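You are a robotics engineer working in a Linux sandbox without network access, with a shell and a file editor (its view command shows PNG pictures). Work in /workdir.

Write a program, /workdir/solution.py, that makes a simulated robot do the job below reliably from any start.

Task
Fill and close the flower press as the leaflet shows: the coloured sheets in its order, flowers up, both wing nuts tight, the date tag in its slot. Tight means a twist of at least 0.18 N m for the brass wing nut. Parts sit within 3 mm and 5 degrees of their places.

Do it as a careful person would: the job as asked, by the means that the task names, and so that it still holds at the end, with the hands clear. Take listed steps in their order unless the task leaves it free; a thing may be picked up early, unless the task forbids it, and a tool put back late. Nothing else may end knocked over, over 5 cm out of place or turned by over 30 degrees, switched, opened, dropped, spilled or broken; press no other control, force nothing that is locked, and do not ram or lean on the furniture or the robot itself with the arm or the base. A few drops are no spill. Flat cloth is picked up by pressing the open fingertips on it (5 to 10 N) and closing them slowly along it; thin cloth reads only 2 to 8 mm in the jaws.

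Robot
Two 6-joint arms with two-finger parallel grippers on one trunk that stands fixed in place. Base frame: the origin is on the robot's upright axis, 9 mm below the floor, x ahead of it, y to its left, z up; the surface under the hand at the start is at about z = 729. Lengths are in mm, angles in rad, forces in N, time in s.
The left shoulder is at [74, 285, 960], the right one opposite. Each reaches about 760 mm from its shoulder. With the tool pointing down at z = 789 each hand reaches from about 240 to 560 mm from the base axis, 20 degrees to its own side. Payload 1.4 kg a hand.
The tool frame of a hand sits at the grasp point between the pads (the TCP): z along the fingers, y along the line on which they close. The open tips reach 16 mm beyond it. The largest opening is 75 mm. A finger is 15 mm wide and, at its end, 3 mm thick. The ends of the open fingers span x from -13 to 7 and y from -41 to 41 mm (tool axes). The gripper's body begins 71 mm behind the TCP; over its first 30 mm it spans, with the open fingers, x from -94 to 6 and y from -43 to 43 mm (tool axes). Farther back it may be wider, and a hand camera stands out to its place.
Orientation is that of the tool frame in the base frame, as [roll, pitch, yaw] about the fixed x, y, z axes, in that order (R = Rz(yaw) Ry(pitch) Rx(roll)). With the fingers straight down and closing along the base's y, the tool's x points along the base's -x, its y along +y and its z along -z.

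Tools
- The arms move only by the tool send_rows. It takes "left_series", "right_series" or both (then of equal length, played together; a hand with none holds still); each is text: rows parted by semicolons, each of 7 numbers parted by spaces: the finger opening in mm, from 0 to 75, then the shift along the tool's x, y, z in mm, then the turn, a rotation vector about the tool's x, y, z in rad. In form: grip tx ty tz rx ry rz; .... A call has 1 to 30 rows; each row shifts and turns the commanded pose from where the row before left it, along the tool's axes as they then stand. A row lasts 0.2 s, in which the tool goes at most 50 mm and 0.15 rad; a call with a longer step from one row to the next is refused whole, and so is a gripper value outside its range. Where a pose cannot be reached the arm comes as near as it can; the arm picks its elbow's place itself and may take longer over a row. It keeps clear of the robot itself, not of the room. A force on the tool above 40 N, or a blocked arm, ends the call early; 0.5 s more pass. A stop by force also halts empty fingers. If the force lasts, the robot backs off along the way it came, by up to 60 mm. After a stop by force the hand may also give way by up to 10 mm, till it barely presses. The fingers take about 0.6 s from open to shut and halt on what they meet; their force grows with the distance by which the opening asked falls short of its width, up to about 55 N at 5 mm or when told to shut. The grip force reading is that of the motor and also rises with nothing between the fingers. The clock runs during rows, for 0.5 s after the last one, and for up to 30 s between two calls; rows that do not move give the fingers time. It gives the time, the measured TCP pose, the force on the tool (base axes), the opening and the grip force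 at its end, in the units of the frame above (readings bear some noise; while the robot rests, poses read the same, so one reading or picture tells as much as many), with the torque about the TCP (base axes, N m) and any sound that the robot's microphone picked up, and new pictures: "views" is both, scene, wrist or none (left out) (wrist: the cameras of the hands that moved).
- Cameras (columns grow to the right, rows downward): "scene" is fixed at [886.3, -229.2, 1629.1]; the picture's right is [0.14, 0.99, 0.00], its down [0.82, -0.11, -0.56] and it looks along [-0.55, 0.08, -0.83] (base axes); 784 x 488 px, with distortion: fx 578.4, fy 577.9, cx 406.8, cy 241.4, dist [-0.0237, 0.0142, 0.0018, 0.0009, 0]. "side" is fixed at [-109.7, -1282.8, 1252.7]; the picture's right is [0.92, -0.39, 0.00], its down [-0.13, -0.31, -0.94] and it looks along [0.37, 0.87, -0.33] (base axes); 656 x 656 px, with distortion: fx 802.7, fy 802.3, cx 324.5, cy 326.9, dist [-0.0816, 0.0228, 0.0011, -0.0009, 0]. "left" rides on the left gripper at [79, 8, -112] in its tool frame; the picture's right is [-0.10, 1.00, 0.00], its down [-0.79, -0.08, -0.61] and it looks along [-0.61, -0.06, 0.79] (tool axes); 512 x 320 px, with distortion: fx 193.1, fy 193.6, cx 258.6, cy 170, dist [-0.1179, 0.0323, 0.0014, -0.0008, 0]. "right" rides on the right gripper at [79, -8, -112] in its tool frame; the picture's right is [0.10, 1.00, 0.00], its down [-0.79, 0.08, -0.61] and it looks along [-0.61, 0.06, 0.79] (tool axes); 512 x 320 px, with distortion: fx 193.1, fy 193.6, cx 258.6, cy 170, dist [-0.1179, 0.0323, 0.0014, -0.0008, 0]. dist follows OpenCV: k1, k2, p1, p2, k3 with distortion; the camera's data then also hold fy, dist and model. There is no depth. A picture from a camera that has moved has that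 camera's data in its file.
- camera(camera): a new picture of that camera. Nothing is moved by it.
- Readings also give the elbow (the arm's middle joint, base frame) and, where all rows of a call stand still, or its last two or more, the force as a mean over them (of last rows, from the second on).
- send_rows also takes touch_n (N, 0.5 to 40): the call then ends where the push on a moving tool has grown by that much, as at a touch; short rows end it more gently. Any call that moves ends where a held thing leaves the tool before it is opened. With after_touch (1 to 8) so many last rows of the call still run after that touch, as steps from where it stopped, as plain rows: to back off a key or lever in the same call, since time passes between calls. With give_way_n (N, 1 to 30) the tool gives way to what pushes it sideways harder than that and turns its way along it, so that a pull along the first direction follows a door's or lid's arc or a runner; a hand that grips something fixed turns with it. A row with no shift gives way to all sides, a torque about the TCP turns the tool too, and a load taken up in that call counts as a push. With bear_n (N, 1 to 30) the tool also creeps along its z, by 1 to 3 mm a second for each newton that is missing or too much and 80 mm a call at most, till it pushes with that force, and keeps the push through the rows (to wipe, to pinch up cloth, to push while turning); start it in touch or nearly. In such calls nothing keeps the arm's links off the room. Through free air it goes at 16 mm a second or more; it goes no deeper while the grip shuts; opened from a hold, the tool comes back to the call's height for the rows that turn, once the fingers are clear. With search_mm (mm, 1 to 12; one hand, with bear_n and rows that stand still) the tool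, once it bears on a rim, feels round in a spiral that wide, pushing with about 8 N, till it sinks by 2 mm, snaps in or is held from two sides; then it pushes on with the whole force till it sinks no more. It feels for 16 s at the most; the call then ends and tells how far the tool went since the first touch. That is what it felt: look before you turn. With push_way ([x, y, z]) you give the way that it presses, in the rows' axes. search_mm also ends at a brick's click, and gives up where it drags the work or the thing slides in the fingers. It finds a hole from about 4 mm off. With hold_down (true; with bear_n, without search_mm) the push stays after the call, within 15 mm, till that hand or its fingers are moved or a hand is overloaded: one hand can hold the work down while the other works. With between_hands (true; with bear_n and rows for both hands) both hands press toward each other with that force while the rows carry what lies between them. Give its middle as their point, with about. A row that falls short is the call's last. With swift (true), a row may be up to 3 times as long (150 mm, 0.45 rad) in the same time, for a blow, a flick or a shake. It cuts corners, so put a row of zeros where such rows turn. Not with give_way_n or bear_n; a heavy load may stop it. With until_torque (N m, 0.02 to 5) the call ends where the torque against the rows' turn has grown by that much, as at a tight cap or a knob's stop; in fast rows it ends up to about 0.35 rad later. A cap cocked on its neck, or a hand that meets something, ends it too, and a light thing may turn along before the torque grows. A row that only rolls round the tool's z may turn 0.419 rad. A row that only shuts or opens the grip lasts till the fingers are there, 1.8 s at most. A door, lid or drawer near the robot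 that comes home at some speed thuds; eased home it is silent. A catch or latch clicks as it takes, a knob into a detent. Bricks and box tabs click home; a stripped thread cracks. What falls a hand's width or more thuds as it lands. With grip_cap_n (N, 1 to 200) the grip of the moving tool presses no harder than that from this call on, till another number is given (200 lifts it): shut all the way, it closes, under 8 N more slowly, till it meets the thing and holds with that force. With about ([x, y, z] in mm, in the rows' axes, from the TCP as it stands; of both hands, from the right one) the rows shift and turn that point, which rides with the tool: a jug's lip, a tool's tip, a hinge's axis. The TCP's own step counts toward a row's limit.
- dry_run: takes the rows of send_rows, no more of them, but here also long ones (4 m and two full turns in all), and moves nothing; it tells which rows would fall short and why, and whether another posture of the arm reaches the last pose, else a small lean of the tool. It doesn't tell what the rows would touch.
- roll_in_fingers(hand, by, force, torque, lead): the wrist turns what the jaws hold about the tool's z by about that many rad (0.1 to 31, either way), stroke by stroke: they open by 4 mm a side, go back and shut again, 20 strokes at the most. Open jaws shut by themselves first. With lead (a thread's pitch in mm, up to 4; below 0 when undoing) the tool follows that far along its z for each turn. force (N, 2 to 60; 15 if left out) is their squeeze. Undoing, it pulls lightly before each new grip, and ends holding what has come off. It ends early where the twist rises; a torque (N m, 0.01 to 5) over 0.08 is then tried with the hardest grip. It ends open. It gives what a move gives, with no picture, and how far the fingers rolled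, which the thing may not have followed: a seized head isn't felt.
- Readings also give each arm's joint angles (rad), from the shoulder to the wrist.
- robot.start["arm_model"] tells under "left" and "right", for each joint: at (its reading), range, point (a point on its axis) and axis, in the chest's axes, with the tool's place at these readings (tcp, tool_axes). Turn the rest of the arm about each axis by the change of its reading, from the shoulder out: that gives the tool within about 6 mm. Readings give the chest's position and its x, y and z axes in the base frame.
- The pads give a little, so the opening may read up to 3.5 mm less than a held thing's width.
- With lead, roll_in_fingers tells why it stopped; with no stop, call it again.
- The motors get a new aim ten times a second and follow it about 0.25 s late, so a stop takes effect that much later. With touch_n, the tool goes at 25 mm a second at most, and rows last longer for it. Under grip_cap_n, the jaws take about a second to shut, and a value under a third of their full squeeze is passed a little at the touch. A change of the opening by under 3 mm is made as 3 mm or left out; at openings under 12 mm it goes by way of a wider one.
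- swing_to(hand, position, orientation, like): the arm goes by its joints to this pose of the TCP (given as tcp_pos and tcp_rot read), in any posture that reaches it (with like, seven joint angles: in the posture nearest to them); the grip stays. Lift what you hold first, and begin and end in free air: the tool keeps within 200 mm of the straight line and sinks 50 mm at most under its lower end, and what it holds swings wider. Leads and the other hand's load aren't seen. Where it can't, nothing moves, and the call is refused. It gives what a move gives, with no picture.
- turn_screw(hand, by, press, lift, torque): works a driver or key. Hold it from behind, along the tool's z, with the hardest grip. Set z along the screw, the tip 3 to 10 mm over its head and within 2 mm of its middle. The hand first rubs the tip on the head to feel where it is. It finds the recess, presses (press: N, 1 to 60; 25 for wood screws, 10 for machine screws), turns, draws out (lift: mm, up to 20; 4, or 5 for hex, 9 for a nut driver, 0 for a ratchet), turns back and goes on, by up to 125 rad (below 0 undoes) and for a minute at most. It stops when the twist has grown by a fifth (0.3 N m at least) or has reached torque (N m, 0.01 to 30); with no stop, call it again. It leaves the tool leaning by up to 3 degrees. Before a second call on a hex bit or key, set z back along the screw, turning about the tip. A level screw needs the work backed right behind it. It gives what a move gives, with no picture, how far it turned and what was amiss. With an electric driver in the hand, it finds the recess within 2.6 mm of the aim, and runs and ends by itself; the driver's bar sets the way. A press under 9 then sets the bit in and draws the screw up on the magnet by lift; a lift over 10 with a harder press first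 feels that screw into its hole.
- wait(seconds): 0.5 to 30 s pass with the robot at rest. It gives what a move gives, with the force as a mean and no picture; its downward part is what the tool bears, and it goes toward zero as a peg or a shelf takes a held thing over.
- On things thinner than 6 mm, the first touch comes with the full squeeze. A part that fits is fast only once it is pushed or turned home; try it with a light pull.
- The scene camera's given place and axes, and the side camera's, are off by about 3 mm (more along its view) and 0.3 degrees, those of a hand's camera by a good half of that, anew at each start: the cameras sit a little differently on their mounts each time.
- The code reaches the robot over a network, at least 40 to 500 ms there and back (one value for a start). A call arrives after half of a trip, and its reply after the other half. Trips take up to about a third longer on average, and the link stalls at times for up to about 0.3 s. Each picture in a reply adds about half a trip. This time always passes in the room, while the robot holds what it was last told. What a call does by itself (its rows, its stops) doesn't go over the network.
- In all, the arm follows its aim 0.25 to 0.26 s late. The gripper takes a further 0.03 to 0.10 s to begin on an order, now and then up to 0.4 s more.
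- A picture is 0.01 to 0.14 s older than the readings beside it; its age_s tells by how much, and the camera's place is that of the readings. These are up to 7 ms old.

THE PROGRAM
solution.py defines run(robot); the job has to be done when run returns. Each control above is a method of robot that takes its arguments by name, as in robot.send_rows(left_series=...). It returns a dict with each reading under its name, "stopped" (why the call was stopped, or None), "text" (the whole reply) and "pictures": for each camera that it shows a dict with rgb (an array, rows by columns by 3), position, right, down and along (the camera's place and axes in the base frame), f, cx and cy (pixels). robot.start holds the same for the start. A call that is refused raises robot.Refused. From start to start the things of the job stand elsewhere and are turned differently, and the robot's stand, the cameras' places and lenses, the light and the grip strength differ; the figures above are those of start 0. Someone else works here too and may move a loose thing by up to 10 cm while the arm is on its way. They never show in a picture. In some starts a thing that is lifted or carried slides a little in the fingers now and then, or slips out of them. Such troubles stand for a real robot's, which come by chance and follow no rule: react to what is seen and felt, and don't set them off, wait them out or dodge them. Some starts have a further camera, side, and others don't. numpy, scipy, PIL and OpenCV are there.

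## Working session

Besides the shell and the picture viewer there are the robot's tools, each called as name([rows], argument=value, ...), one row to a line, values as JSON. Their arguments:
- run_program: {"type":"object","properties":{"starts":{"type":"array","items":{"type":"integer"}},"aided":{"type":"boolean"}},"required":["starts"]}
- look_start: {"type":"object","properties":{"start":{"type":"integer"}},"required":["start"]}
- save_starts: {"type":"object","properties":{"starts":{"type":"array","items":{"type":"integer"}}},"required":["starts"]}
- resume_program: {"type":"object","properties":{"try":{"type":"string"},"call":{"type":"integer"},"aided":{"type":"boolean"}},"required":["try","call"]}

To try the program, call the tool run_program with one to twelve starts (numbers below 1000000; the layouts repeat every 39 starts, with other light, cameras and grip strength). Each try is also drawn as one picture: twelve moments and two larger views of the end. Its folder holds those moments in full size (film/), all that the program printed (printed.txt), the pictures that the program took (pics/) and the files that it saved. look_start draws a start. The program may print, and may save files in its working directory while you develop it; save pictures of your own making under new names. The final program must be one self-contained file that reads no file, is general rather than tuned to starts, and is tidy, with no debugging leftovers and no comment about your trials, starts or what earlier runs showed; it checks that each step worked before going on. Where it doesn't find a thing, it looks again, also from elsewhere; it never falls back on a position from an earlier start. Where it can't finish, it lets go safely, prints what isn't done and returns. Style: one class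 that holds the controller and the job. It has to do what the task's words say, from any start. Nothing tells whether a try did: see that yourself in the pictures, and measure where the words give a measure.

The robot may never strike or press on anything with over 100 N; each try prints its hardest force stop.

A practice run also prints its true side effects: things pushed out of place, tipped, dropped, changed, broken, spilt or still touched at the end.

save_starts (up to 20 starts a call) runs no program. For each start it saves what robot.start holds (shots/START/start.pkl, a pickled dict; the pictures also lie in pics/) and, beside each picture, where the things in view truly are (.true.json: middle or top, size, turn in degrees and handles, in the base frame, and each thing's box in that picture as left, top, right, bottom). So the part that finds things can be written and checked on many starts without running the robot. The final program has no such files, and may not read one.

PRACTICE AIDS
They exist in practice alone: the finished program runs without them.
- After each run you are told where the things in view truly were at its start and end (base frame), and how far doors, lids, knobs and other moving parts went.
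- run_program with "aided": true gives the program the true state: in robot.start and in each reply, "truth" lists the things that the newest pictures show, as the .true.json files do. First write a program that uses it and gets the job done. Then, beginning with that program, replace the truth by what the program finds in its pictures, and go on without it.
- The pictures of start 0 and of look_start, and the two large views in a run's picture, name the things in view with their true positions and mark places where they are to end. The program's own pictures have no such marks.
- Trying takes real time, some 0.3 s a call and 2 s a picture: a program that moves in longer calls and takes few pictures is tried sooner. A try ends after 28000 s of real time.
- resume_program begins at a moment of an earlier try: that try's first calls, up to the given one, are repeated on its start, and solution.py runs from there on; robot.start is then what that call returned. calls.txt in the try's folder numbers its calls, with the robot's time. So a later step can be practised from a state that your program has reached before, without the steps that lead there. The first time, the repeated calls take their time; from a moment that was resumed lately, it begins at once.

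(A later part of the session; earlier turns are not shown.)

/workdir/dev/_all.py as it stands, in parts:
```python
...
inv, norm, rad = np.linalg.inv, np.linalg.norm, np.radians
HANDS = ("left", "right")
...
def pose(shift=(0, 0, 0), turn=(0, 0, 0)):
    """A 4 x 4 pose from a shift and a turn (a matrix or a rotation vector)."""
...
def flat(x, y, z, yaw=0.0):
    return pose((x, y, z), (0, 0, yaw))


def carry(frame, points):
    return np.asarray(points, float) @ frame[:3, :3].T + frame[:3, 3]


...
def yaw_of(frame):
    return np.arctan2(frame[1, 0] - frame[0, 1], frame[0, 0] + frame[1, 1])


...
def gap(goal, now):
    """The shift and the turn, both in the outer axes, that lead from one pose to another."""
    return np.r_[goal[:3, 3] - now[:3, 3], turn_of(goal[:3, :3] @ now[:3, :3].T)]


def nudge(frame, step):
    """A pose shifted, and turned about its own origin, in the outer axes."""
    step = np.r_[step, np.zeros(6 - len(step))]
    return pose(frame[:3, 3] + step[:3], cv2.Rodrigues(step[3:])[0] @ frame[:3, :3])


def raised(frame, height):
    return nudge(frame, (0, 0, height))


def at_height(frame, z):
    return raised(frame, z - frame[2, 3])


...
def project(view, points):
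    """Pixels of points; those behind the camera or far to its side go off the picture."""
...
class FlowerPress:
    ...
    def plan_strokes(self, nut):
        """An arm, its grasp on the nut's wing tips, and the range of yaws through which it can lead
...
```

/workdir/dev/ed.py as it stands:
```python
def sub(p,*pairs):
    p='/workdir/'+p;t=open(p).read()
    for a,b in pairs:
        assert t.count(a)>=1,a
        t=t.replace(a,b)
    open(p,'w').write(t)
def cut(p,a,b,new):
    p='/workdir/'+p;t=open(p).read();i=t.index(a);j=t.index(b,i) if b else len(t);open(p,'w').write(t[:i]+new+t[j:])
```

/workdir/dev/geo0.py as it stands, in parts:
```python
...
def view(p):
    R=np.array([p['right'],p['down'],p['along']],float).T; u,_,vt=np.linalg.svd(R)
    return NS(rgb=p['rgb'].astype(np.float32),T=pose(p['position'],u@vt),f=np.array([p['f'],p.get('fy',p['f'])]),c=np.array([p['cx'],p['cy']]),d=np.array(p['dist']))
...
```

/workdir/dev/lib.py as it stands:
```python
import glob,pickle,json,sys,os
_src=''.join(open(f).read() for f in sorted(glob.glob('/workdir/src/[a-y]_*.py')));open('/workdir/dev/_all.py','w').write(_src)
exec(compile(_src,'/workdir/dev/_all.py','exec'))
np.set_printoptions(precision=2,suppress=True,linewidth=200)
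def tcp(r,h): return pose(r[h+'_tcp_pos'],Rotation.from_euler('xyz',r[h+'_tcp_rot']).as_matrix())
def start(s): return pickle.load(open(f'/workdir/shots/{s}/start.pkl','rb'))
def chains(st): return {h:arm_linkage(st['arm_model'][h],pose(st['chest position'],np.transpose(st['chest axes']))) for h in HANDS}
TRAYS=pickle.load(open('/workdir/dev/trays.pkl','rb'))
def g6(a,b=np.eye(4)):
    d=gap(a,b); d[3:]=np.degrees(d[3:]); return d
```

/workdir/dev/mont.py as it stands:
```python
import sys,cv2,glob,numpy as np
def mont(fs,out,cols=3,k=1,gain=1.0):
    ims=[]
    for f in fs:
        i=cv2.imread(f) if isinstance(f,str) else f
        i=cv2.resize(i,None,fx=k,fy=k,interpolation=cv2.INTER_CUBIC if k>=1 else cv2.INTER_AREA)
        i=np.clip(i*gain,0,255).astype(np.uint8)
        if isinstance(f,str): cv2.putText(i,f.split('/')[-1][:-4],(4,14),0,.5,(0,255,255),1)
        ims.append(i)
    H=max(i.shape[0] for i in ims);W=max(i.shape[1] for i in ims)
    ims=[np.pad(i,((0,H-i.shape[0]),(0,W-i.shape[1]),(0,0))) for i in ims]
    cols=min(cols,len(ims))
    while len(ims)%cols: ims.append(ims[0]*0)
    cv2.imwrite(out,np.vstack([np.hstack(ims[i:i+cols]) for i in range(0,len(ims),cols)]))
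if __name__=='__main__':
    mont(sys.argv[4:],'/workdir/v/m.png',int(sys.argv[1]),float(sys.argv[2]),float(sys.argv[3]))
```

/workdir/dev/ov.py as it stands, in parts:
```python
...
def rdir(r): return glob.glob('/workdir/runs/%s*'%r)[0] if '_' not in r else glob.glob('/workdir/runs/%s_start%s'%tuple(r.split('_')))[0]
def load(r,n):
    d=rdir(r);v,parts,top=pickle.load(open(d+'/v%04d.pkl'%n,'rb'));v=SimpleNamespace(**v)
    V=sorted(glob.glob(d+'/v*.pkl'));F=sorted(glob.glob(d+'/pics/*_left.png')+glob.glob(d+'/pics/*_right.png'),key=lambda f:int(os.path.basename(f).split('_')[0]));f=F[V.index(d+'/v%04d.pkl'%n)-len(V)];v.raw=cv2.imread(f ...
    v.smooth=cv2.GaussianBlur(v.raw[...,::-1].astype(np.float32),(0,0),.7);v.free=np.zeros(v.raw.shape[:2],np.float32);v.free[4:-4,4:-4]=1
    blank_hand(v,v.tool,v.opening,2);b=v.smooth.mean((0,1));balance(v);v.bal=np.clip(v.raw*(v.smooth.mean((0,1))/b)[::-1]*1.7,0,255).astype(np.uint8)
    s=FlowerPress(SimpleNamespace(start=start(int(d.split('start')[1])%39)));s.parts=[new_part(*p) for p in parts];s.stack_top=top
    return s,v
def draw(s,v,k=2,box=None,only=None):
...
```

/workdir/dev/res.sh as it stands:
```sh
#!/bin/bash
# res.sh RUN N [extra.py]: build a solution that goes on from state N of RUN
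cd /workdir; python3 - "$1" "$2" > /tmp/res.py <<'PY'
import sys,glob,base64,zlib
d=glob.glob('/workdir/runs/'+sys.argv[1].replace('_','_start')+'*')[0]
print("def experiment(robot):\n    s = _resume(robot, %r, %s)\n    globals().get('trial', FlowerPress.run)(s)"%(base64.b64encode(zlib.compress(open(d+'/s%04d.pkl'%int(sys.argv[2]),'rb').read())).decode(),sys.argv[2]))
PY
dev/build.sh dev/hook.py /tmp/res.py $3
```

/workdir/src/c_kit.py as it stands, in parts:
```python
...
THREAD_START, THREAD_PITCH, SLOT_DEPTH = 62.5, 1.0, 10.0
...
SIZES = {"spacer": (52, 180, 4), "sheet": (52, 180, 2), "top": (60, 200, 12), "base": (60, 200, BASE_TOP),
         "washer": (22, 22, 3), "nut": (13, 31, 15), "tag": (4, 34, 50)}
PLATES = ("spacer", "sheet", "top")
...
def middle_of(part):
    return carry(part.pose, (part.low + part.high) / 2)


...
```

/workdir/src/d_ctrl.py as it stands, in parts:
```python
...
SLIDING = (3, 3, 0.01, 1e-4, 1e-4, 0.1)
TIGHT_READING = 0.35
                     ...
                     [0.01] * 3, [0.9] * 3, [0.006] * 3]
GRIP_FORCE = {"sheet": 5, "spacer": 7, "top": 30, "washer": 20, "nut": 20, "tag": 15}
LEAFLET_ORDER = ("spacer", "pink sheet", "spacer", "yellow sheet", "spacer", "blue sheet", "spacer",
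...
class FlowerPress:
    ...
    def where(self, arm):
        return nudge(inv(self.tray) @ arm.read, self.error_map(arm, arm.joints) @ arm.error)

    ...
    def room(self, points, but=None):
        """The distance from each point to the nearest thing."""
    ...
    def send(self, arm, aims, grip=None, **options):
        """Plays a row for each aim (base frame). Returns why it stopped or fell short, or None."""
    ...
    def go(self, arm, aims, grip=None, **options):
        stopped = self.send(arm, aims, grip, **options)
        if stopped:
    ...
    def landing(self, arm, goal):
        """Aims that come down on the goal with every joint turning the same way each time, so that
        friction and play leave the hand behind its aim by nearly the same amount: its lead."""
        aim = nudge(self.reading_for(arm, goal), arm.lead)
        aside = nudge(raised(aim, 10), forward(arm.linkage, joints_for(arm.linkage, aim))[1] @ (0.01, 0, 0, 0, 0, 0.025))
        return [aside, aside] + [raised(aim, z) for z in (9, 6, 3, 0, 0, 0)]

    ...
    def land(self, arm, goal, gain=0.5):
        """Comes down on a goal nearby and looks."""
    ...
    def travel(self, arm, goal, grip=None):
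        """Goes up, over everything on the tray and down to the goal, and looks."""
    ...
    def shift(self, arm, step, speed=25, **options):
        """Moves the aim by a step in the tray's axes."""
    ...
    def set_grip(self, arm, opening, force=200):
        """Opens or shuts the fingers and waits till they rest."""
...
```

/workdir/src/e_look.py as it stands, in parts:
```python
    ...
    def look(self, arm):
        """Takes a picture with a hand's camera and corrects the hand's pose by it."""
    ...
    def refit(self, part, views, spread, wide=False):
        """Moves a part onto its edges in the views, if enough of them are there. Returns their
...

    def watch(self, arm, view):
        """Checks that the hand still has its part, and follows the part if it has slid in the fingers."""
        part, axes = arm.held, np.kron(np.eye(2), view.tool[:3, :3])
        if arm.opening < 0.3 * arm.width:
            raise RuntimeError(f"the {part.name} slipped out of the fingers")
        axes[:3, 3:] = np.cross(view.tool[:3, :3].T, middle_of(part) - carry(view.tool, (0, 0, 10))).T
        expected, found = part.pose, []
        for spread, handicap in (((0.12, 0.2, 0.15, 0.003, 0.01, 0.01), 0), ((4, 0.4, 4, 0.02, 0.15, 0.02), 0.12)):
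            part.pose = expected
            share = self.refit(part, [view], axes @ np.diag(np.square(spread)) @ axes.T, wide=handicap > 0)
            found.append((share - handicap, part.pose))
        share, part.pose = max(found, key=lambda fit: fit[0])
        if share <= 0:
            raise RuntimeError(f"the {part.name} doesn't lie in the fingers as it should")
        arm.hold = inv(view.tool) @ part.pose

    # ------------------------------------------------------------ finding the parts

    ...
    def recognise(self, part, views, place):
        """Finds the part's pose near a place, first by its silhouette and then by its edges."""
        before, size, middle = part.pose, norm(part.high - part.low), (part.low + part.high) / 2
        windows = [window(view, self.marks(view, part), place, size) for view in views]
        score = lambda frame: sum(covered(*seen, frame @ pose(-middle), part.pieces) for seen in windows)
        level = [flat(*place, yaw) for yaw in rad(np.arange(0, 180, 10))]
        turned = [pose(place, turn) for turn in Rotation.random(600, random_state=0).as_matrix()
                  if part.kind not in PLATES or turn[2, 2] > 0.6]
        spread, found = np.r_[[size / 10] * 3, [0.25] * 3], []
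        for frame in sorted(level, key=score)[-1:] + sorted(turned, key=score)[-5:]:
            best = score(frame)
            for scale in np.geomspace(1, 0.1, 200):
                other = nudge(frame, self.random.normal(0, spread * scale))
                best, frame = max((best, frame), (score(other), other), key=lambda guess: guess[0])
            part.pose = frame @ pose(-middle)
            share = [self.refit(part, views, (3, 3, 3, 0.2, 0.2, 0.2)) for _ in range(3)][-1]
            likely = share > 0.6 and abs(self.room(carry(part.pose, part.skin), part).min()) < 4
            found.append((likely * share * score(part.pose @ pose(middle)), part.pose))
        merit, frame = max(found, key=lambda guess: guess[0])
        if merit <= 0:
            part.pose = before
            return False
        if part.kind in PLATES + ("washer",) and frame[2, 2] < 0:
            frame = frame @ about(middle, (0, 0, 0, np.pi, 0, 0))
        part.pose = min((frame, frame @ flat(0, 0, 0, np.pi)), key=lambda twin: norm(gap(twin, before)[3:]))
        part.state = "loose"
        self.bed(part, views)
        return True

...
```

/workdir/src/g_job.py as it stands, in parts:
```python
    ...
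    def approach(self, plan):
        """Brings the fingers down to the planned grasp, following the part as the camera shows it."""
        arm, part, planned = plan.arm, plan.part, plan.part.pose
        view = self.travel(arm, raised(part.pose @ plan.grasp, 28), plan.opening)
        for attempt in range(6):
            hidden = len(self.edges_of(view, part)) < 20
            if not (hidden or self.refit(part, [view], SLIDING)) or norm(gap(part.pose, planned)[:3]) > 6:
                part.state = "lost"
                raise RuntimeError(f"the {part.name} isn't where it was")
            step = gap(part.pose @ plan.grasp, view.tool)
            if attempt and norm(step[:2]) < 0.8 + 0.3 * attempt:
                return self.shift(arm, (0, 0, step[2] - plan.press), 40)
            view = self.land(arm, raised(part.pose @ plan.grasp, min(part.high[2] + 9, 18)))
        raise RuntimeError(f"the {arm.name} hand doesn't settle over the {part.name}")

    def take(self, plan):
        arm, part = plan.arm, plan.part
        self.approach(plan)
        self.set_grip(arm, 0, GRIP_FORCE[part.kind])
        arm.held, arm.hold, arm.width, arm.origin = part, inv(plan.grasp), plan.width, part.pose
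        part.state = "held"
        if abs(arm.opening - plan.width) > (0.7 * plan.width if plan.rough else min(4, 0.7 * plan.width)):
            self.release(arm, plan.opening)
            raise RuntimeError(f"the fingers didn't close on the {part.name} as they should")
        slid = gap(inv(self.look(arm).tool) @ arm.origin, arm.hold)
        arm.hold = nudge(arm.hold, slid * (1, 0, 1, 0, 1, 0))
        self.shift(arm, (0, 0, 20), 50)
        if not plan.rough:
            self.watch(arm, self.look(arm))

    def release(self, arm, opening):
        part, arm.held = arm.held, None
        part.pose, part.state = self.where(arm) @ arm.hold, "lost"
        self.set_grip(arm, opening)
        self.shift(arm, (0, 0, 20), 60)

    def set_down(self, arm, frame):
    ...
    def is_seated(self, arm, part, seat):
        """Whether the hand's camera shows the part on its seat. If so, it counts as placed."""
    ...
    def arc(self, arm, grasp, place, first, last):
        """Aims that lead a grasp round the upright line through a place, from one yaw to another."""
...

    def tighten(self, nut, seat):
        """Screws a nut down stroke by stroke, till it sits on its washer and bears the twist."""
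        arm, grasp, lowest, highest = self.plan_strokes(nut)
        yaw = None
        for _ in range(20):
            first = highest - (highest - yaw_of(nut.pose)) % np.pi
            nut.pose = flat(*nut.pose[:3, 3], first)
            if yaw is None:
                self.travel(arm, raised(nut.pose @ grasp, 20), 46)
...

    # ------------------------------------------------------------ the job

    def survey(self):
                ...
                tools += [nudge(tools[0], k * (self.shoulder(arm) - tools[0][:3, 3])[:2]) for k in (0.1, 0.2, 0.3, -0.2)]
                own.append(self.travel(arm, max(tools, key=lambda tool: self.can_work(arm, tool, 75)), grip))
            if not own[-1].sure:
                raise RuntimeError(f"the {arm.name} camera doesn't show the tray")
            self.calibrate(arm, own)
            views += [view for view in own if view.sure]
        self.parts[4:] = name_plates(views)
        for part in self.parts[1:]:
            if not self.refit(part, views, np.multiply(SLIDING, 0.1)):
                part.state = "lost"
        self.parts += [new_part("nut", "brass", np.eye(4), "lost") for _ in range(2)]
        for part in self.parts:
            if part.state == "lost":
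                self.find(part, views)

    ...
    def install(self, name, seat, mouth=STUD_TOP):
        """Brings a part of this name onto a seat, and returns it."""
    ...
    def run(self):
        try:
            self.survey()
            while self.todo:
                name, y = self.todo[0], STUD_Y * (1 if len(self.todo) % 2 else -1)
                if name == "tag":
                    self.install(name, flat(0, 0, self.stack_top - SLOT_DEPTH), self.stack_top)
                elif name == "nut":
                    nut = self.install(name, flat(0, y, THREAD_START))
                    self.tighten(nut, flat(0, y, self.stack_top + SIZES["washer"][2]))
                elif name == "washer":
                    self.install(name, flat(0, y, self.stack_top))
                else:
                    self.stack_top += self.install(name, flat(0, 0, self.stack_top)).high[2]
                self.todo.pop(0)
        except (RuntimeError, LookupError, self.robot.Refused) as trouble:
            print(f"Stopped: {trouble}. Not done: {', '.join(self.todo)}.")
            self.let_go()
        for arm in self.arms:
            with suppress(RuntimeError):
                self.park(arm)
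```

```bash
cd /workdir/runs/017_start39 && grep -n "=====" dbg.txt; sed -n 1,75p dbg.txt | cut -c1-130 | grep -v refitW
```

```text
1:0 t586 ===== nut
33:20 t620 ===== tighten
105:113 t860 ===== nut
156:147 t903 ===== tighten
228:241 t1139 ===== tag
315:297 t1214 ===== tag
343:322 t1267 ===== tag
368:344 t1316 ===== tag
403:387 t1432 ===== tag
457:448 t1586 ===== tag
482:470 t1630 ===== tag
490:476 t1646 ===== tag
515:497 t1698 ===== tag
545:523 t1751 ===== tag
0 t586 ===== nut
0 t586 approach right nut [-61.3 -1.7 20.3 75.3 34.0 5.0] 38.3 
3 t597  look r [-60.8 -0.2 47.9 75.4 33.8 4.7] n152 0.85 inn [1.3 -1.5 0.5] o39.1 F [0.2 -0.8 2.1] tz-0.02
3 t597    refit nut [-58.5 3.8 -0.1 0.0 -0.0 75.3] n59 0.96 step [0.7 0.8 -0.0 0.0 -0.0 0.0]
5 t599  look r [-60.7 -0.6 39.2 75.0 34.3 5.0] n113 0.91 inn [-0.0 0.7 0.3] o39.1 F [-2.2 -0.5 2.3] tz-0.05
5 t599    refit nut [-58.1 4.3 -0.1 0.0 -0.0 76.1] n55 0.90 step [0.4 0.5 -0.0 0.0 -0.0 0.9]
5 t599   shift [0.0 0.0 -18.9]
7 t603   grip 0 29.6 16.2 tz-0.03
8 t603  look r [-61.8 -1.3 20.6 75.1 34.1 4.8] n91 0.92 inn [0.4 -0.2 0.4] o29.6 F [-2.2 0.0 3.2] tz-0.03
8 t603   shift [0.0 0.0 20.0]
10 t605  look r [-60.1 -0.5 39.6 75.4 34.2 5.2] n115 0.92 inn [-0.1 0.0 -0.3] o29.6 F [1.1 -0.3 -2.5] tz0.00
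10 t605    refit nut [-57.5 5.4 18.9 0.1 -0.2 75.2] n33 0.81 step [0.1 -0.0 0.1 0.0 0.1 -0.2]
10 t605 insert [-0.8 72.9 94.6 90.0 34.0 5.0]
12 t609  look r [-1.5 72.0 109.4 90.3 33.5 5.1] n273 0.97 inn [-0.6 0.5 0.6] o29.6 F [-0.4 0.5 1.9] tz-0.03
12 t609    refit nut [-0.6 78.2 88.7 -0.2 0.4 90.0] n30 0.74 step [0.0 0.0 0.1 0.1 0.1 -0.1]
14 t612  look r [-0.5 71.5 99.7 90.0 34.0 5.4] n263 0.97 inn [0.0 -0.1 0.4] o29.6 F [-0.7 0.6 1.8] tz-0.06
14 t612    refit nut [0.6 77.9 79.1 -0.0 -0.3 89.8] n36 0.88 step [-0.0 0.0 0.1 0.0 0.0 -0.0]
14 t612   shift [0.0 0.0 -13.8]
16 t615  look r [-0.1 72.4 86.4 90.1 35.1 4.9] n234 0.91 inn [0.5 -0.9 0.2] o29.6 F [-0.4 0.0 1.7] tz-0.03
16 t615    refit nut [0.8 79.2 66.0 1.2 -0.7 89.9] n14 0.34 step [0.3 0.0 0.1 0.2 0.1 -0.1]
16 t615   shift [0.0 0.0 -5.7]
17 t616   pre-open [-0.4 72.3 82.0 90.2 35.2 4.8] F [-1.8 -0.3 4.2] T [-0.05 -0.03 -0.03]
18 t618   grip 38.3 38.6 0.0 tz0.01
18 t618   shift [0.0 0.0 20.0]
20 t620  look r [-0.6 71.6 95.3 90.3 34.8 5.0] n239 0.91 inn [-0.8 -0.0 -0.6] o38.6 F [0.5 1.2 -2.2] tz-0.06
20 t620    refit nut [-0.9 78.2 63.0 0.1 -0.3 92.4] n49 0.81 step [-0.9 0.1 0.5 0.3 -0.1 3.8]
20 t620    refit nut [-0.8 78.6 62.5 -0.0 -0.0 92.5] n48 0.79 step [-0.8 0.6 0.0 0.0 -0.0 0.2]
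20 t620 seated True [-0.8 78.6 62.5 -0.0 -0.0 92.5]
20 t620 ===== tighten
22 t624  look r [-1.8 78.1 104.7 92.8 13.0 0.1] n263 0.99 inn [-0.7 0.2 0.3] o45.8 F [-1.0 -0.5 1.1] tz-0.02
24 t626  look r [-1.3 77.2 83.6 92.5 12.0 -0.2] n258 0.98 inn [-0.7 0.3 0.0] o45.8 F [-0.6 0.4 1.7] tz-0.03
24 t626    refit nut [-1.0 78.6 62.3 -0.0 -0.0 92.1] n46 0.73 step [-0.1 -0.0 -0.2 -0.0 -0.0 -0.4]
25 t627   grip 0 29.4 55.8 tz-0.02
26 t633   pre-open [-0.4 79.2 81.7 -63.8 12.4 0.1] F [-4.9 -3.4 4.9] T [ 0.02 -0.2   0.07]
27 t634   grip 46 46.2 0.1 tz-0.01
30 t642  look r [2.0 75.1 82.6 116.0 11.1 0.2] n255 0.99 inn [-0.0 0.1 0.4] o46.2 F [-0.7 0.2 1.1] tz0.01
30 t642    refit nut [-0.8 78.7 62.1 0.0 0.0 113.3] n37 0.59 step [0.2 0.1 0.3 -0.0 0.0 -2.8]
31 t644   grip 0 29.4 54.7 tz-0.02
32 t651   pre-open [-1.9 81.5 81.1 -63.6 12.0 -0.2] F [-2.8 -0.6 4.8] T [-0.21  0.2   0.05]
33 t653   grip 46 46.4 0.1 tz-0.01
36 t661  look r [1.1 77.3 82.9 116.2 11.2 0.3] n250 0.97 inn [0.0 0.3 0.6] o46.4 F [-1.2 0.2 2.2] tz-0.01
36 t661    refit nut [-0.6 78.8 61.7 0.0 0.0 112.9] n35 0.56 step [0.2 0.1 0.1 -0.0 0.0 -3.5]
37 t662   grip 0 29.4 55.0 tz-0.03
38 t669   pre-open [-0.9 80.7 81.1 -63.2 12.2 0.2] F [-3.3 -1.9 7.6] T [-0.03 -0.01  0.08]
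39 t671   grip 46 46.2 0.2 tz0.02
42 t679  look r [0.5 78.1 81.4 116.7 11.8 0.3] n247 0.96 inn [0.2 -0.4 0.5] o46.2 F [-0.9 -0.4 2.4] tz-0.06
42 t679    refit nut [-0.4 78.9 61.0 -0.0 0.0 114.1] n42 0.67 step [0.2 0.1 -0.2 -0.0 0.0 -2.8]
43 t681   grip 0 29.4 55.2 tz-0.02
44 t687   pre-open [-0.9 81.0 80.1 -63.2 12.3 0.5] F [0.8 0.8 8.0] T [-0.03 -0.12  0.05]
45 t689   grip 46 46.2 0.1 tz-0.02
48 t697  look r [0.4 79.6 81.3 116.7 11.7 0.2] n248 0.96 inn [-0.1 0.5 0.5] o46.2 F [-0.7 0.2 1.2] tz-0.06
48 t697    refit nut [-0.3 78.9 60.6 -0.0 0.0 113.1] n39 0.61 step [0.0 0.0 0.1 -0.0 -0.0 -3.7]
49 t698   grip 0 29.4 54.7 tz-0.02
50 t704   pre-open [-0.5 80.7 79.5 -63.2 12.6 0.4] F [-4.8 -3.6 5.3] T [ 0.12 -0.23  0.04]
51 t706   grip 46 46.2 0.0 tz0.00
54 t714  look r [1.8 80.1 80.4 116.9 11.8 0.2] n250 0.97 inn [-0.5 0.3 0.6] o46.2 F [0.7 0.7 2.3] tz-0.05
54 t714    refit nut [-0.4 78.9 60.2 -0.0 0.0 111.9] n43 0.68 step [-0.0 0.0 0.1 -0.0 0.0 -4.9]
55 t716   grip 0 29.2 55.0 tz-0.04
56 t722   pre-open [-0.3 80.4 78.8 -63.3 12.4 0.5] F [-4.7 -4.3 2.7] T [ 0.11 -0.17  0.04]
57 t724   grip 46 46.2 0.0 tz0.01
60 t732  look r [0.6 79.1 81.0 116.6 11.7 0.3] n251 0.97 inn [-0.7 0.3 0.5] o46.2 F [-0.9 0.1 2.0] tz-0.03
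60 t732    refit nut [-0.5 78.9 59.7 -0.0 -0.0 111.1] n43 0.68 step [-0.1 -0.0 -0.1 0.0 -0.0 -5.5]
61 t733   grip 0 29.0 55.1 tz-0.05
62 t740   pre-open [-0.6 80.2 79.5 -63.2 12.0 0.2] F [0.0 -0.4 8.1] T [-0.05 -0.02  0.09]
63 t741   grip 46 46.0 0.0 tz-0.02
66 t749  look r [-0.6 78.2 81.3 116.9 11.9 0.2] n253 0.98 inn [-0.7 0.3 0.5] o46.0 F [-0.4 -0.4 1.2] tz-0.04
66 t749    refit nut [-0.6 78.9 59.2 -0.0 -0.0 110.1] n43 0.69 step [-0.1 -0.0 0.0 -0.0 -0.0 -6.8]
67 t751   grip 0 29.0 54.8 tz-0.04
68 t758   pre-open [-0.9 81.1 79.7 -63.2 12.1 0.5] F [-3.4 -2.4 7.3] T [ 0.04 -0.26  0.09]
69 t760   grip 46 46.0 0.1 tz0.05
72 t767  look r [-0.1 79.6 78.7 116.6 11.8 0.0] n253 0.98 inn [-0.4 -0.2 0.3] o46.0 F [-3.7 -2.0 0.6] tz-0.04
```

```bash
cd /workdir/runs/017_start39 && sed -n '93,104p;216,262p' dbg.txt | cut -c1-130 | grep -v refitW; cd ../../dev; OMP_NUM_THREADS=1 python3 ov.py 017_39 z50 $(sed -n '228,300p' ../runs/017_start39/dbg.txt | grep look | cut -d' ' -f1 | head -8)
```

```text
92 t829   pre-open [-0.2 79.7 76.9 -63.8 12.5 0.3] F [-4.0 -3.4 5.8] T [-0.01 -0.21  0.1 ]
93 t831   grip 46 46.0 0.0 tz0.04
96 t839  look r [0.5 78.9 78.4 116.2 11.7 0.3] n254 0.98 inn [-0.7 -0.0 0.3] o46.0 F [-0.5 1.3 2.3] tz-0.03
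96 t839    refit nut [-0.4 79.1 56.7 -0.0 -0.0 106.2] n32 0.62 step [-0.1 0.0 0.1 0.0 -0.0 -10.0]
97 t840   grip 0 28.8 55.0 tz-0.04
110 t857   pre-open [-0.3 78.4 77.9 68.4 12.4 0.2] F [-2.7 -0.6 2.6] T [-0.04 -0.08 -0.22]
111 t858   grip 46 45.8 0.2 tz-0.04
111 t858   shift [0.0 0.0 20.0]
113 t860  look r [-3.2 75.8 90.4 69.5 11.7 -0.0] n251 0.97 inn [-1.0 -0.8 -1.2] o45.8 F [0.1 0.4 -2.3] tz-0.01
113 t860    refit nut [0.1 78.0 58.1 0.2 -0.0 62.2] n30 0.49 step [0.2 -0.0 1.1 0.1 0.1 -5.9]
113 t860    refit nut [0.1 78.3 57.0 0.0 0.0 61.8] n29 0.48 step [0.1 0.3 0.0 0.0 0.0 -0.4]
113 t860 seated True [0.1 78.3 57.0 0.0 0.0 61.8]
219 t1108   pre-open [0.1 -75.2 77.1 -84.0 12.2 0.2] F [-3.7 -1.3 4.6] T [-0.01  0.    0.09]
220 t1110   grip 46 46.0 0.1 tz-0.02
223 t1118  look r [0.8 -76.7 78.2 96.0 12.0 -0.3] n190 0.92 inn [-0.4 -0.6 0.0] o46.0 F [0.4 0.5 0.7] tz-0.03
223 t1118    refit nut [-0.2 -77.6 56.8 -0.0 -0.0 85.2] n34 0.66 step [-0.0 0.0 0.0 0.0 -0.0 -10.8]
224 t1119   grip 0 28.8 54.8 tz0.01
238 t1137   pre-open [0.4 -77.8 77.6 33.1 12.7 -0.0] F [0.9 1.8 7.9] T [-0.03 -0.05 -0.14]
239 t1138   grip 46 45.8 0.2 tz-0.04
239 t1138   shift [0.0 0.0 20.0]
241 t1139  look r [-2.9 -79.1 92.5 34.3 11.7 -0.2] n281 0.96 inn [-0.9 -0.2 -0.8] o45.8 F [-0.5 1.1 -3.3] tz-0.04
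241 t1139    refit nut [-0.2 -77.8 56.8 0.3 0.4 23.5] n45 0.75 step [-0.2 0.2 -0.2 0.1 0.4 -9.4]
241 t1139    refit nut [-0.3 -77.9 57.0 0.0 0.0 23.4] n44 0.74 step [-0.3 0.1 -0.0 0.0 0.0 -0.1]
241 t1139 seated True [-0.3 -77.9 57.0 0.0 0.0 23.4]
241 t1139 ===== tag
241 t1139 approach right tag [-113.0 -2.6 46.0 90.2 0.0 -0.0] 18 
243 t1144  look r [-117.4 -5.8 73.5 91.6 0.3 -0.1] n187 0.98 inn [-0.8 0.2 -0.8] o17.8 F [-1.7 0.4 1.2] tz-0.01
243 t1144    refit tag [-113.8 2.2 0.0 -0.0 0.0 -0.1] n41 0.96 step [-0.8 2.2 0.0 -0.0 0.0 -0.2]
245 t1146  look r [-113.5 -0.4 64.1 89.9 -0.0 -0.0] n173 0.96 inn [-0.1 -0.1 -0.7] o17.8 F [-0.3 -0.2 1.3] tz-0.06
245 t1146    refit tag [-113.9 -2.7 -0.0 -0.0 0.0 0.7] n45 0.99 step [-0.1 -4.9 -0.0 -0.0 0.0 0.8]
247 t1148  look r [-113.6 -5.0 65.0 90.5 -0.1 -0.1] n173 0.97 inn [-0.6 0.4 -0.1] o17.8 F [-0.5 0.3 1.6] tz-0.02
247 t1148    refit tag [-113.8 -2.2 -0.0 -0.0 0.0 0.7] n45 0.99 step [0.1 0.5 -0.0 -0.0 0.0 -0.0]
247 t1148   shift [0.0 0.0 -19.0]
249 t1152   grip 0 3.6 22.7 tz-0.05
250 t1152  look r [-113.8 -5.6 44.4 90.5 -0.3 -0.3] n149 0.96 inn [-0.1 -0.9 -0.8] o3.6 F [0.9 1.9 0.7] tz-0.05
250 t1152   shift [0.0 0.0 20.0]
252 t1154  look r [-112.9 -5.1 60.6 90.6 -0.1 -0.0] n170 0.97 inn [-0.2 0.0 -1.0] o3.6 F [-0.1 0.9 -2.9] tz0.01
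252 t1154    refit tag [-113.0 -1.4 16.2 0.2 0.1 0.9] n26 0.90 step [-0.0 0.0 0.0 0.0 0.1 0.4]
252 t1154 insert [0.0 -2.6 100.0 90.0 -0.0 -0.0]
254 t1159  look r [0.8 1.5 113.7 89.6 0.2 0.1] n269 0.97 inn [-0.5 0.6 0.2] o3.6 F [-0.6 0.5 2.4] tz-0.06
254 t1159    refit tag [0.9 5.4 69.3 0.5 0.0 0.3] n26 0.90 step [0.0 0.0 -0.0 -0.0 0.1 0.4]
256 t1161  look r [0.1 -4.9 101.7 89.6 0.0 -0.2] n265 0.96 inn [-0.1 -0.0 0.0] o3.6 F [0.0 0.4 1.4] tz-0.05
256 t1161    refit tag [-0.0 -1.3 57.3 0.3 0.3 0.3] n29 1.00 step [0.0 -0.0 0.0 0.0 -0.1 0.0]
258 t1163  look r [0.3 -2.8 101.2 89.3 0.1 -0.1] n262 0.97 inn [-0.3 0.2 -0.0] o3.6 F [-1.3 0.2 2.3] tz-0.01
258 t1163    refit tag [0.3 0.9 56.8 0.3 0.2 -0.0] n26 0.90 step [0.0 -0.0 -0.0 -0.1 -0.0 -0.1]
260 t1166  look r [-0.7 -5.2 102.5 89.4 0.1 -0.1] n269 0.97 inn [-0.1 0.1 -0.3] o3.6 F [-1.1 -0.2 1.1] tz-0.04
260 t1166    refit tag [-0.7 -1.5 58.1 0.3 0.2 0.1] n15 0.51 step [0.1 -0.0 -0.0 -0.0 -0.1 -0.2]
262 t1168  look r [-1.0 -2.2 101.2 90.5 -2.3 -1.7] n272 0.97 inn [-0.1 -0.1 -0.0] o3.6 F [-0.5 -0.3 0.6] tz-0.03
262 t1168    refit tag [-0.4 -0.9 57.5 -0.5 -0.3 -0.1] n22 0.74 step [0.3 -0.1 -0.0 -0.4 -0.2 -0.0]
262 t1168   shift [0.0 0.0 -11.8]
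264 t1171  look r [-0.3 -4.3 96.4 90.6 -3.3 -1.7] n252 0.97 inn [-0.0 0.0 1.4] o3.6 F [-1.2 1.8 15.1] tz-0.04
264 t1171    refit tag [1.2 -3.6 52.0 -0.4 -1.8 -0.5] n10 0.78 step [0.0 0.0 0.0 -0.0 0.0 0.1]
```

View /workdir/v/m.png

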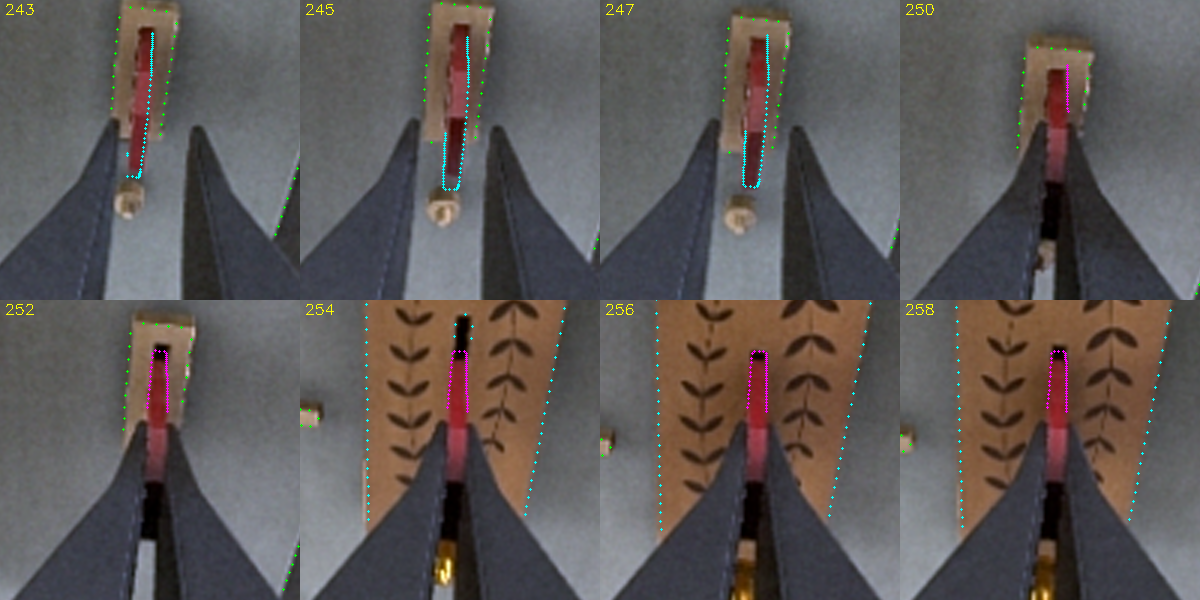

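```bash
cd /workdir/runs/017_start39 && sed -n '263,403p' dbg.txt | grep -E "shift|!!|recognise|approach|grip|=====" | cut -c1-110 | head -40; grep -B5 "recognise True tag" dbg.txt | grep look | cut -c1-60 | head; cd ../../dev; cat > t12.py <<'EOF'
from ov import *
ims=[]
for a in sys.argv[3:]:
    n,m=(list(map(int,a.split(':')))*2)[:2]
    s,v=load(sys.argv[1],n);s2,_=load(sys.argv[1],m);p=[p for p in s2.parts if p.name==sys.argv[2].replace('_',' ')];p=min(p,key=lambda p:norm(p.pose[:3,3]-v.tool[:3,3]))
    r=50 if p.kind not in PLATES else 150
    im=draw(s2,v,150//r,(*project(v,middle_of(p)),r),[p]);cv2.putText(im,str(n),(4,14),0,.5,(0,255,255),1);ims.append(im)
mont(ims,'/workdir/v/m.png',4)
EOF
```

```text
264 t1171   shift [0.0 0.0 20.0]
274 t1182   shift [0.0 0.0 -9.3]
276 t1185   shift [0.0 0.0 20.0]
286 t1196   shift [0.0 0.0 -11.5]
288 t1200   shift [0.0 0.0 20.0]
290 t1202 !! insert the tag doesn't go in
290 t1202 !! advance the tag doesn't go in
294 t1208   shift [0.0 0.0 -14.0]
296 t1212   grip 13.6 13.7 0.1 tz-0.03
296 t1212   shift [0.0 0.0 20.0]
297 t1214 ===== tag
302 t1229 recognise True tag [-66.7 2.6 4.7 1.3 -79.4 -2.2] tilt 79
302 t1229 approach left tag [-101.6 2.2 25.1 179.3 -24.0 2.2] 48 
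310 t1249   shift [0.0 0.0 -17.8]
312 t1253   grip 0 33.6 15.4 tz0.02
313 t1253   shift [0.0 0.0 20.0]
315 t1255 !! advance the tag doesn't lie in the fingers as it should
319 t1262   shift [0.0 0.0 -11.9]
321 t1265   grip 43.6 43.5 0.1 tz-0.03
321 t1265   shift [0.0 0.0 20.0]
322 t1267 ===== tag
328 t1286 recognise True tag [-66.3 2.1 6.3 1.0 -81.4 -3.2] tilt 81
328 t1286 approach right tag [-97.8 2.0 26.6 -1.6 12.0 -2.6] 48 
332 t1296   shift [0.0 0.0 -18.4]
334 t1300   grip 0 33.4 14.7 tz-0.05
335 t1300   shift [0.0 0.0 20.0]
341 t1311   shift [0.0 0.0 -13.9]
343 t1314   grip 43.2 43.3 0.0 tz-0.01
343 t1314   shift [0.0 0.0 20.0]
344 t1316 ===== tag
350 t1331 recognise False tag [-36.8 -251.0 10.0 8.4 -29.6 30.3] tilt 30
387 t1432 recognise True tag [-64.2 -267.5 0.4 -25.3 84.1 20.4] tilt 87
387 t1432 !! advance no hand can take the tag as it lies
387 t1432 ===== tag
300 t1222  look r [-114.7 -11.1 59.2 -89.9 -0.8 0.2] n159 0.
302 t1229  look r [-106.5 4.8 61.1 29.8 -0.1 -0.2] n180 0.92
325 t1279  look r [-90.6 -7.6 47.6 -89.8 0.0 -0.1] n156 0.91
328 t1286  look r [-84.4 9.5 50.9 29.6 -0.2 -0.3] n174 0.93 
384 t1425  look r [-35.8 -250.3 50.0 -120.1 0.4 -0.4] n215 1
387 t1432  look r [-24.4 -238.4 50.3 0.1 0.0 0.4] n190 0.97 
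427 t1548  look r [-36.1 -250.9 49.1 -119.9 0.3 -0.1] n216 1
430 t1555  look r [-28.5 -239.2 49.6 0.2 -0.0 0.3] n191 0.97
451 t1594  look r [-17.7 -253.1 51.1 -120.2 -0.4 -0.7] n234 
453 t1600  look r [-5.4 -243.4 49.0 0.2 -0.0 -0.2] n182 0.96
```

```bash
cd /workdir/dev; OMP_NUM_THREADS=1 python3 t12.py 017_39 tag 300:305 302:305 325:330 328:330 384:390 387:390 294 315 2>&1 | tail -1; ls ../runs/017_start39/v030* ../runs/017_start39/v03[39]* | xargs -n1 basename | tr '\n' ' '
```

```text
FileNotFoundError: [Errno 2] No such file or directory: '/workdir/runs/017_start39/v0305.pkl'
v0300.pkl v0302.pkl v0306.pkl v0308.pkl v0330.pkl v0332.pkl v0335.pkl v0337.pkl v0339.pkl v0390.pkl v0393.pkl v0398.pkl 
```

```bash
cd /workdir/dev; OMP_NUM_THREADS=1 python3 t12.py 017_39 tag 300:306 302:306 325:330 328:330 384:390 387:390 294 315 2>&1 | tail -1
```

```text
(no output)
```

View /workdir/v/m.png

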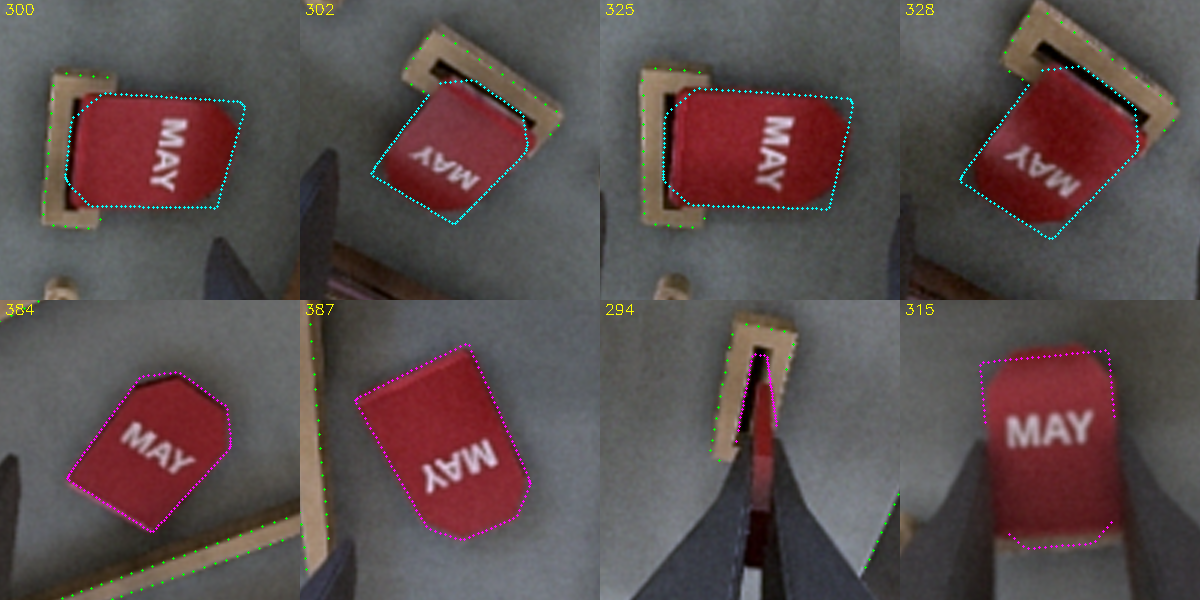

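```bash
cd /workdir/dev; cat > t13.py <<'EOF'
from lib import *
from ov import rdir
log=pickle.load(open(rdir(sys.argv[1])+'/log.pkl','rb'));a,b=map(int,sys.argv[2:4]);aim=None
for i,(n,kw,r) in list(enumerate(log))[a:b+1]:
    for h in HANDS:
        if h+'_series' in kw:
            if aim is None: aim=tcp(r,h)
            else:
              for row in kw[h+'_series'].split(';'): v=np.array(row.split(),float);aim=aim@pose(v[1:4],v[4:])
            if r['stopped']: aim=tcp(r,h)
            print(i,'yaw %.1f'%np.degrees(yaw_of(tcp(r,h)@pose(turn=(0,np.pi,0)))),'lag',g6(aim,tcp(r,h)).round(1),r[h+'_torque'],r[h+'_contact_force'],r[h+'_opening'])
EOF
python3 t13.py 017_39 98 111; python3 t13.py 017_39 225 239
```

```text
98 yaw 85.8 lag [0. 0. 0. 0. 0. 0.] [-0.04, -0.13, -0.19] [-2.6, -1.1, 1.0] 28.8
99 yaw 85.9 lag [-0.5 -1.  -1.9 -0.5  0.2 -2.4] [0.02, 0.25, 0.13] [3.8, 1.4, 7.9] 28.8
100 yaw 84.5 lag [-0.5 -1.4 -2.1 -0.4  0.2 -3.2] [0.05, 0.18, 0.23] [3.1, 1.2, 4.2] 28.8
101 yaw 82.6 lag [-1.  -1.  -2.1 -0.5  0.1 -3.6] [0.06, -0.01, 0.2] [2.5, 1.2, 6.3] 28.8
102 yaw 80.1 lag [-0.7 -1.3 -1.9 -0.4  0.3 -3.5] [0.09, 0.22, 0.23] [4.1, 1.6, 7.7] 28.8
103 yaw 78.0 lag [-1.  -1.2 -2.  -0.5  0.3 -3.6] [0.07, 0.12, 0.26] [1.7, 0.4, 5.8] 28.8
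104 yaw 75.7 lag [-0.8 -1.7 -2.  -0.4  0.4 -3.6] [0.1, 0.19, 0.24] [3.8, 0.8, 5.5] 28.8
105 yaw 73.5 lag [-1.2 -1.3 -2.  -0.5  0.4 -3.7] [0.12, 0.23, 0.3] [3.7, 1.7, 5.6] 28.8
106 yaw 71.2 lag [-1.2 -1.4 -2.  -0.5  0.6 -3.7] [0.07, 0.22, 0.3] [4.3, 0.4, 5.1] 28.8
107 yaw 69.5 lag [-1.6 -0.9 -1.7 -0.6  0.4 -4.3] [0.03, 0.08, 0.27] [-1.9, -1.4, 3.5] 28.8
108 yaw 67.0 lag [-0.9 -1.8 -2.1 -0.4  0.6 -4.1] [0.1, 0.2, 0.34] [4.7, 0.2, 6.1] 28.8
109 yaw 64.8 lag [-1.7 -0.7 -1.8 -0.3  0.4 -4.1] [-0.04, -0.04, 0.36] [-1.3, -0.9, 0.7] 28.8
110 yaw 65.1 lag [-1.1 -1.4 -1.9 -0.3  0.3 -0.3] [-0.04, -0.08, -0.22] [-2.7, -0.6, 2.6] 28.8
111 yaw 66.1 lag [-2.2 -0.6 -1.9 -0.2  0.4 -1.4] [-0.01, -0.05, -0.04] [-2.2, -1.5, 1.6] 45.8
225 yaw 52.9 lag [0. 0. 0. 0. 0. 0.] [-0.01, -0.01, -0.21] [-1.2, -0.1, 2.9] 28.8
226 yaw 52.9 lag [-2.  -1.9 -1.7 -0.6  0.7 -2.2] [0.18, 0.25, 0.06] [4.4, 0.6, 7.0] 28.8
227 yaw 51.5 lag [-2.4 -1.9 -1.5 -0.5  0.5 -3.1] [0.2, 0.01, 0.22] [-3.0, -0.8, 4.0] 28.8
228 yaw 49.5 lag [-2.1 -1.8 -1.3 -0.5  0.6 -3.4] [0.28, 0.2, 0.24] [2.3, 0.0, 9.4] 28.8
229 yaw 47.3 lag [-2.8 -0.8 -1.6 -0.6  0.4 -3.5] [-0.17, -0.14, 0.28] [-4.2, 1.4, 5.9] 28.8
230 yaw 44.9 lag [-2.6 -0.9 -1.6 -0.5  0.6 -3.4] [-0.06, -0.12, 0.25] [3.2, 1.0, 7.1] 28.8
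231 yaw 42.8 lag [-2.7 -1.  -1.6 -0.3  0.6 -3.5] [-0.01, -0.05, 0.27] [1.8, 0.9, 4.6] 28.8
232 yaw 40.8 lag [-2.7 -0.5 -1.5 -0.5  0.8 -3.8] [-0.12, -0.09, 0.28] [2.1, 1.6, 7.3] 28.8
233 yaw 38.3 lag [-2.8 -0.4 -1.5 -0.5  0.7 -3.7] [-0.15, -0.13, 0.31] [-2.7, 1.6, 3.5] 28.8
234 yaw 36.3 lag [-2.7 -0.8 -1.3 -0.5  0.6 -4. ] [0.07, 0.01, 0.31] [-2.3, 0.2, 4.9] 28.8
235 yaw 34.2 lag [-2.9 -0.4 -1.5 -0.4  0.5 -4.1] [-0.2, -0.12, 0.33] [-3.9, 0.5, 4.8] 28.8
236 yaw 31.8 lag [-2.9 -0.5 -1.5 -0.4  0.5 -4. ] [-0.15, -0.14, 0.34] [-3.1, 1.1, 4.5] 28.8
237 yaw 29.6 lag [-2.7 -0.4 -1.3 -0.4  0.6 -4.1] [-0.02, -0.01, 0.38] [0.6, 0.6, 8.1] 28.8
238 yaw 29.8 lag [-2.6 -0.9 -1.5 -0.4  0.6 -0.2] [-0.03, -0.05, -0.14] [0.9, 1.8, 7.9] 28.8
239 yaw 30.9 lag [-1.3  0.2 -0.1 -0.1  0.1 -1.3] [0.0, -0.04, -0.04] [-3.3, -0.4, 2.7] 45.8
```

```bash
cd /workdir/dev && cat > /tmp/e.py <<'EOF'
from ed import *
sub('src/d_ctrl.py',("@ (0.01, 0, 0, 0, 0, 0.025))","@ (0.016, 0, 0, 0, 0.02, 0.03))"),('"tag": 15}','"tag": 40}'))
cut('src/e_look.py',"    def watch(self","    # ------------------------------------------------------------ finding",'''    def follow(self, part, view, steady, loose):
        """Refits a part within the steady spread, or within the loose one where that fits far better."""
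        expected, found = part.pose, []
        for spread, handicap in ((steady, 0), (loose, 0.12)):
            part.pose = expected
            found.append((self.refit(part, [view], spread, wide=handicap > 0) - handicap, part.pose))
        share, part.pose = max(found, key=lambda fit: fit[0])
        return share > 0

    def watch(self, arm, view):
        """Checks that the hand still has its part, and follows the part if it has slid in the fingers."""
        part, axes = arm.held, np.kron(np.eye(2), view.tool[:3, :3])
        if arm.opening < 0.3 * arm.width:
            raise RuntimeError(f"the {part.name} slipped out of the fingers")
        axes[:3, 3:] = np.cross(view.tool[:3, :3].T, middle_of(part) - carry(view.tool, (0, 0, 10))).T
        steady = np.array((0.12, 0.2, 0.15, 0.003, 0.01, 0.01)) * (0.2 if part.kind == "tag" else 1)
        spreads = [axes @ np.diag(np.square(spread)) @ axes.T for spread in (steady, (4, 0.4, 4, 0.02, 0.15, 0.02))]
        if not self.follow(part, view, *spreads):
            raise RuntimeError(f"the {part.name} doesn't lie in the fingers as it should")
        arm.hold = inv(view.tool) @ part.pose

''')
cut('src/e_look.py',"        for frame in sorted(level, key=score)","        merit, frame = max(found",'''        starts = sorted(level, key=score)[-1:] + sorted(turned, key=score)[-5:]
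        for frame in starts + [frame @ pose(turn=(np.pi, 0, 0)) for frame in starts if part.kind == "tag"]:
            best = score(frame)
            for scale in np.geomspace(1, 0.1, 200):
                other = nudge(frame, self.random.normal(0, spread * scale))
                best, frame = max((best, frame), (score(other), other), key=lambda guess: guess[0])
            part.pose = frame @ pose(-middle)
            share = [self.refit(part, views, (3, 3, 3, 0.2, 0.2, 0.2)) for _ in range(3)][-1]
            likely = share > 0.6 and abs(self.room(carry(part.pose, part.skin), part).min()) < 4
            found.append((likely * share * score(part.pose @ pose(middle)), part.pose))
''')
sub('src/g_job.py',("""            if not (hidden or self.refit(part, [view], SLIDING)) or norm(gap(part.pose, planned)[:3]) > 6:
""","""            there = hidden or self.follow(part, view, np.multiply(SLIDING, 0.03 if part.kind == "tag" else 0.2), SLIDING)
            if not there or norm(gap(part.pose, planned)[:3]) > 6:
"""),
("""                self.watch(arm, self.look(arm))
                if off()[:, 2].max() < -6:
""","""                self.watch(arm, self.look(arm))
                if part.kind == "tag" and off()[:, 2].max() > -6:
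                    self.send(arm, [arm.aim] * 3, bear_n=8, search_mm=3, push_way=list(-self.where(arm)[2, :3]))
                    print(self.reply["text"][:400])
                    self.watch(arm, self.look(arm))
                    arm.aim = arm.read
                if off()[:, 2].max() < -6:
"""),
("if not self.refit(part, views, np.multiply(SLIDING, 0.1)):\n                part.state = \"lost\"","if not self.refit(part, views, np.multiply(SLIDING, 0.03)):\n                part.state = \"lost\""))
cut('src/g_job.py',"    def tighten(self","    # ------------------------------------------------------------ the job",'''    def stroke(self, arm, grasp, nut, first, last):
        """Turns the gripped nut from one yaw toward another. Returns whether it has got tight."""
        place, hold = nut.pose[:3, 3] - (0, 0, 1), inv(self.where(arm)) @ nut.pose
        stopped = self.send(arm, self.arc(arm, grasp, place, first, last + 0.25), until_torque=0.15)
        yaw = yaw_of(self.where(arm) @ inv(grasp))
        while stopped and arm.torque[2] < TIGHT_READING and yaw > last:
            yaw -= 0.06
            self.go(arm, self.arc(arm, grasp, place, yaw, yaw) * 3)
        sunk = THREAD_PITCH * (first - yaw) / (2 * np.pi)
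        nut.pose = flat(*nut.pose[:3, 3] - (0, 0, sunk), yaw_of(self.where(arm) @ hold))
        return stopped and arm.torque[2] >= TIGHT_READING

    def tighten(self, nut):
        """Screws a nut down stroke by stroke, till it sits on its washer and bears the twist."""
        arm, grasp, lowest, highest = self.plan_strokes(nut)
        for count in range(20):
            first = highest - (highest - yaw_of(nut.pose)) % np.pi
            nut.pose = flat(*nut.pose[:3, 3], first)
            if count:
                yaw = yaw_of(self.where(arm) @ inv(grasp))
                self.go(arm, self.arc(arm, grasp, nut.pose[:3, 3] + (0, 0, 10), yaw, first))
            else:
                self.travel(arm, raised(nut.pose @ grasp, 20), 46)
            if not self.refit(nut, [self.land(arm, nut.pose @ grasp)], (0.1, 0.1, 0.5, 1e-3, 1e-3, 0.15)):
                raise RuntimeError("the nut isn't between the fingers")
            self.set_grip(arm, 0)
            tight = abs(arm.opening - 29.5) < 3 and self.stroke(arm, grasp, nut, first, lowest)
            self.set_grip(arm, 46)
            if tight:
                self.shift(arm, (0, 0, 20), 60)
                if self.is_seated(arm, nut, at_height(nut.pose, self.stack_top + SIZES["washer"][2])):
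                    return
        raise RuntimeError("the nut doesn't get tight")

''')
sub('src/g_job.py',("""                    nut = self.install(name, flat(0, y, THREAD_START))
                    self.tighten(nut, flat(0, y, self.stack_top + SIZES["washer"][2]))
""","""                    self.tighten(self.install(name, flat(0, y, THREAD_START)))
"""))
EOF
PYTHONPATH=. python3 /tmp/e.py; ./res.sh 017_39 241; sed -n '603,606p' ../runs/017_start39/calls.txt | cut -c1-100
```

```text
1613 solution.py
603 1139.3 s send_rows
604 1139.4 s camera
605 1143.9 s send_rows
606 1144.0 s camera
```

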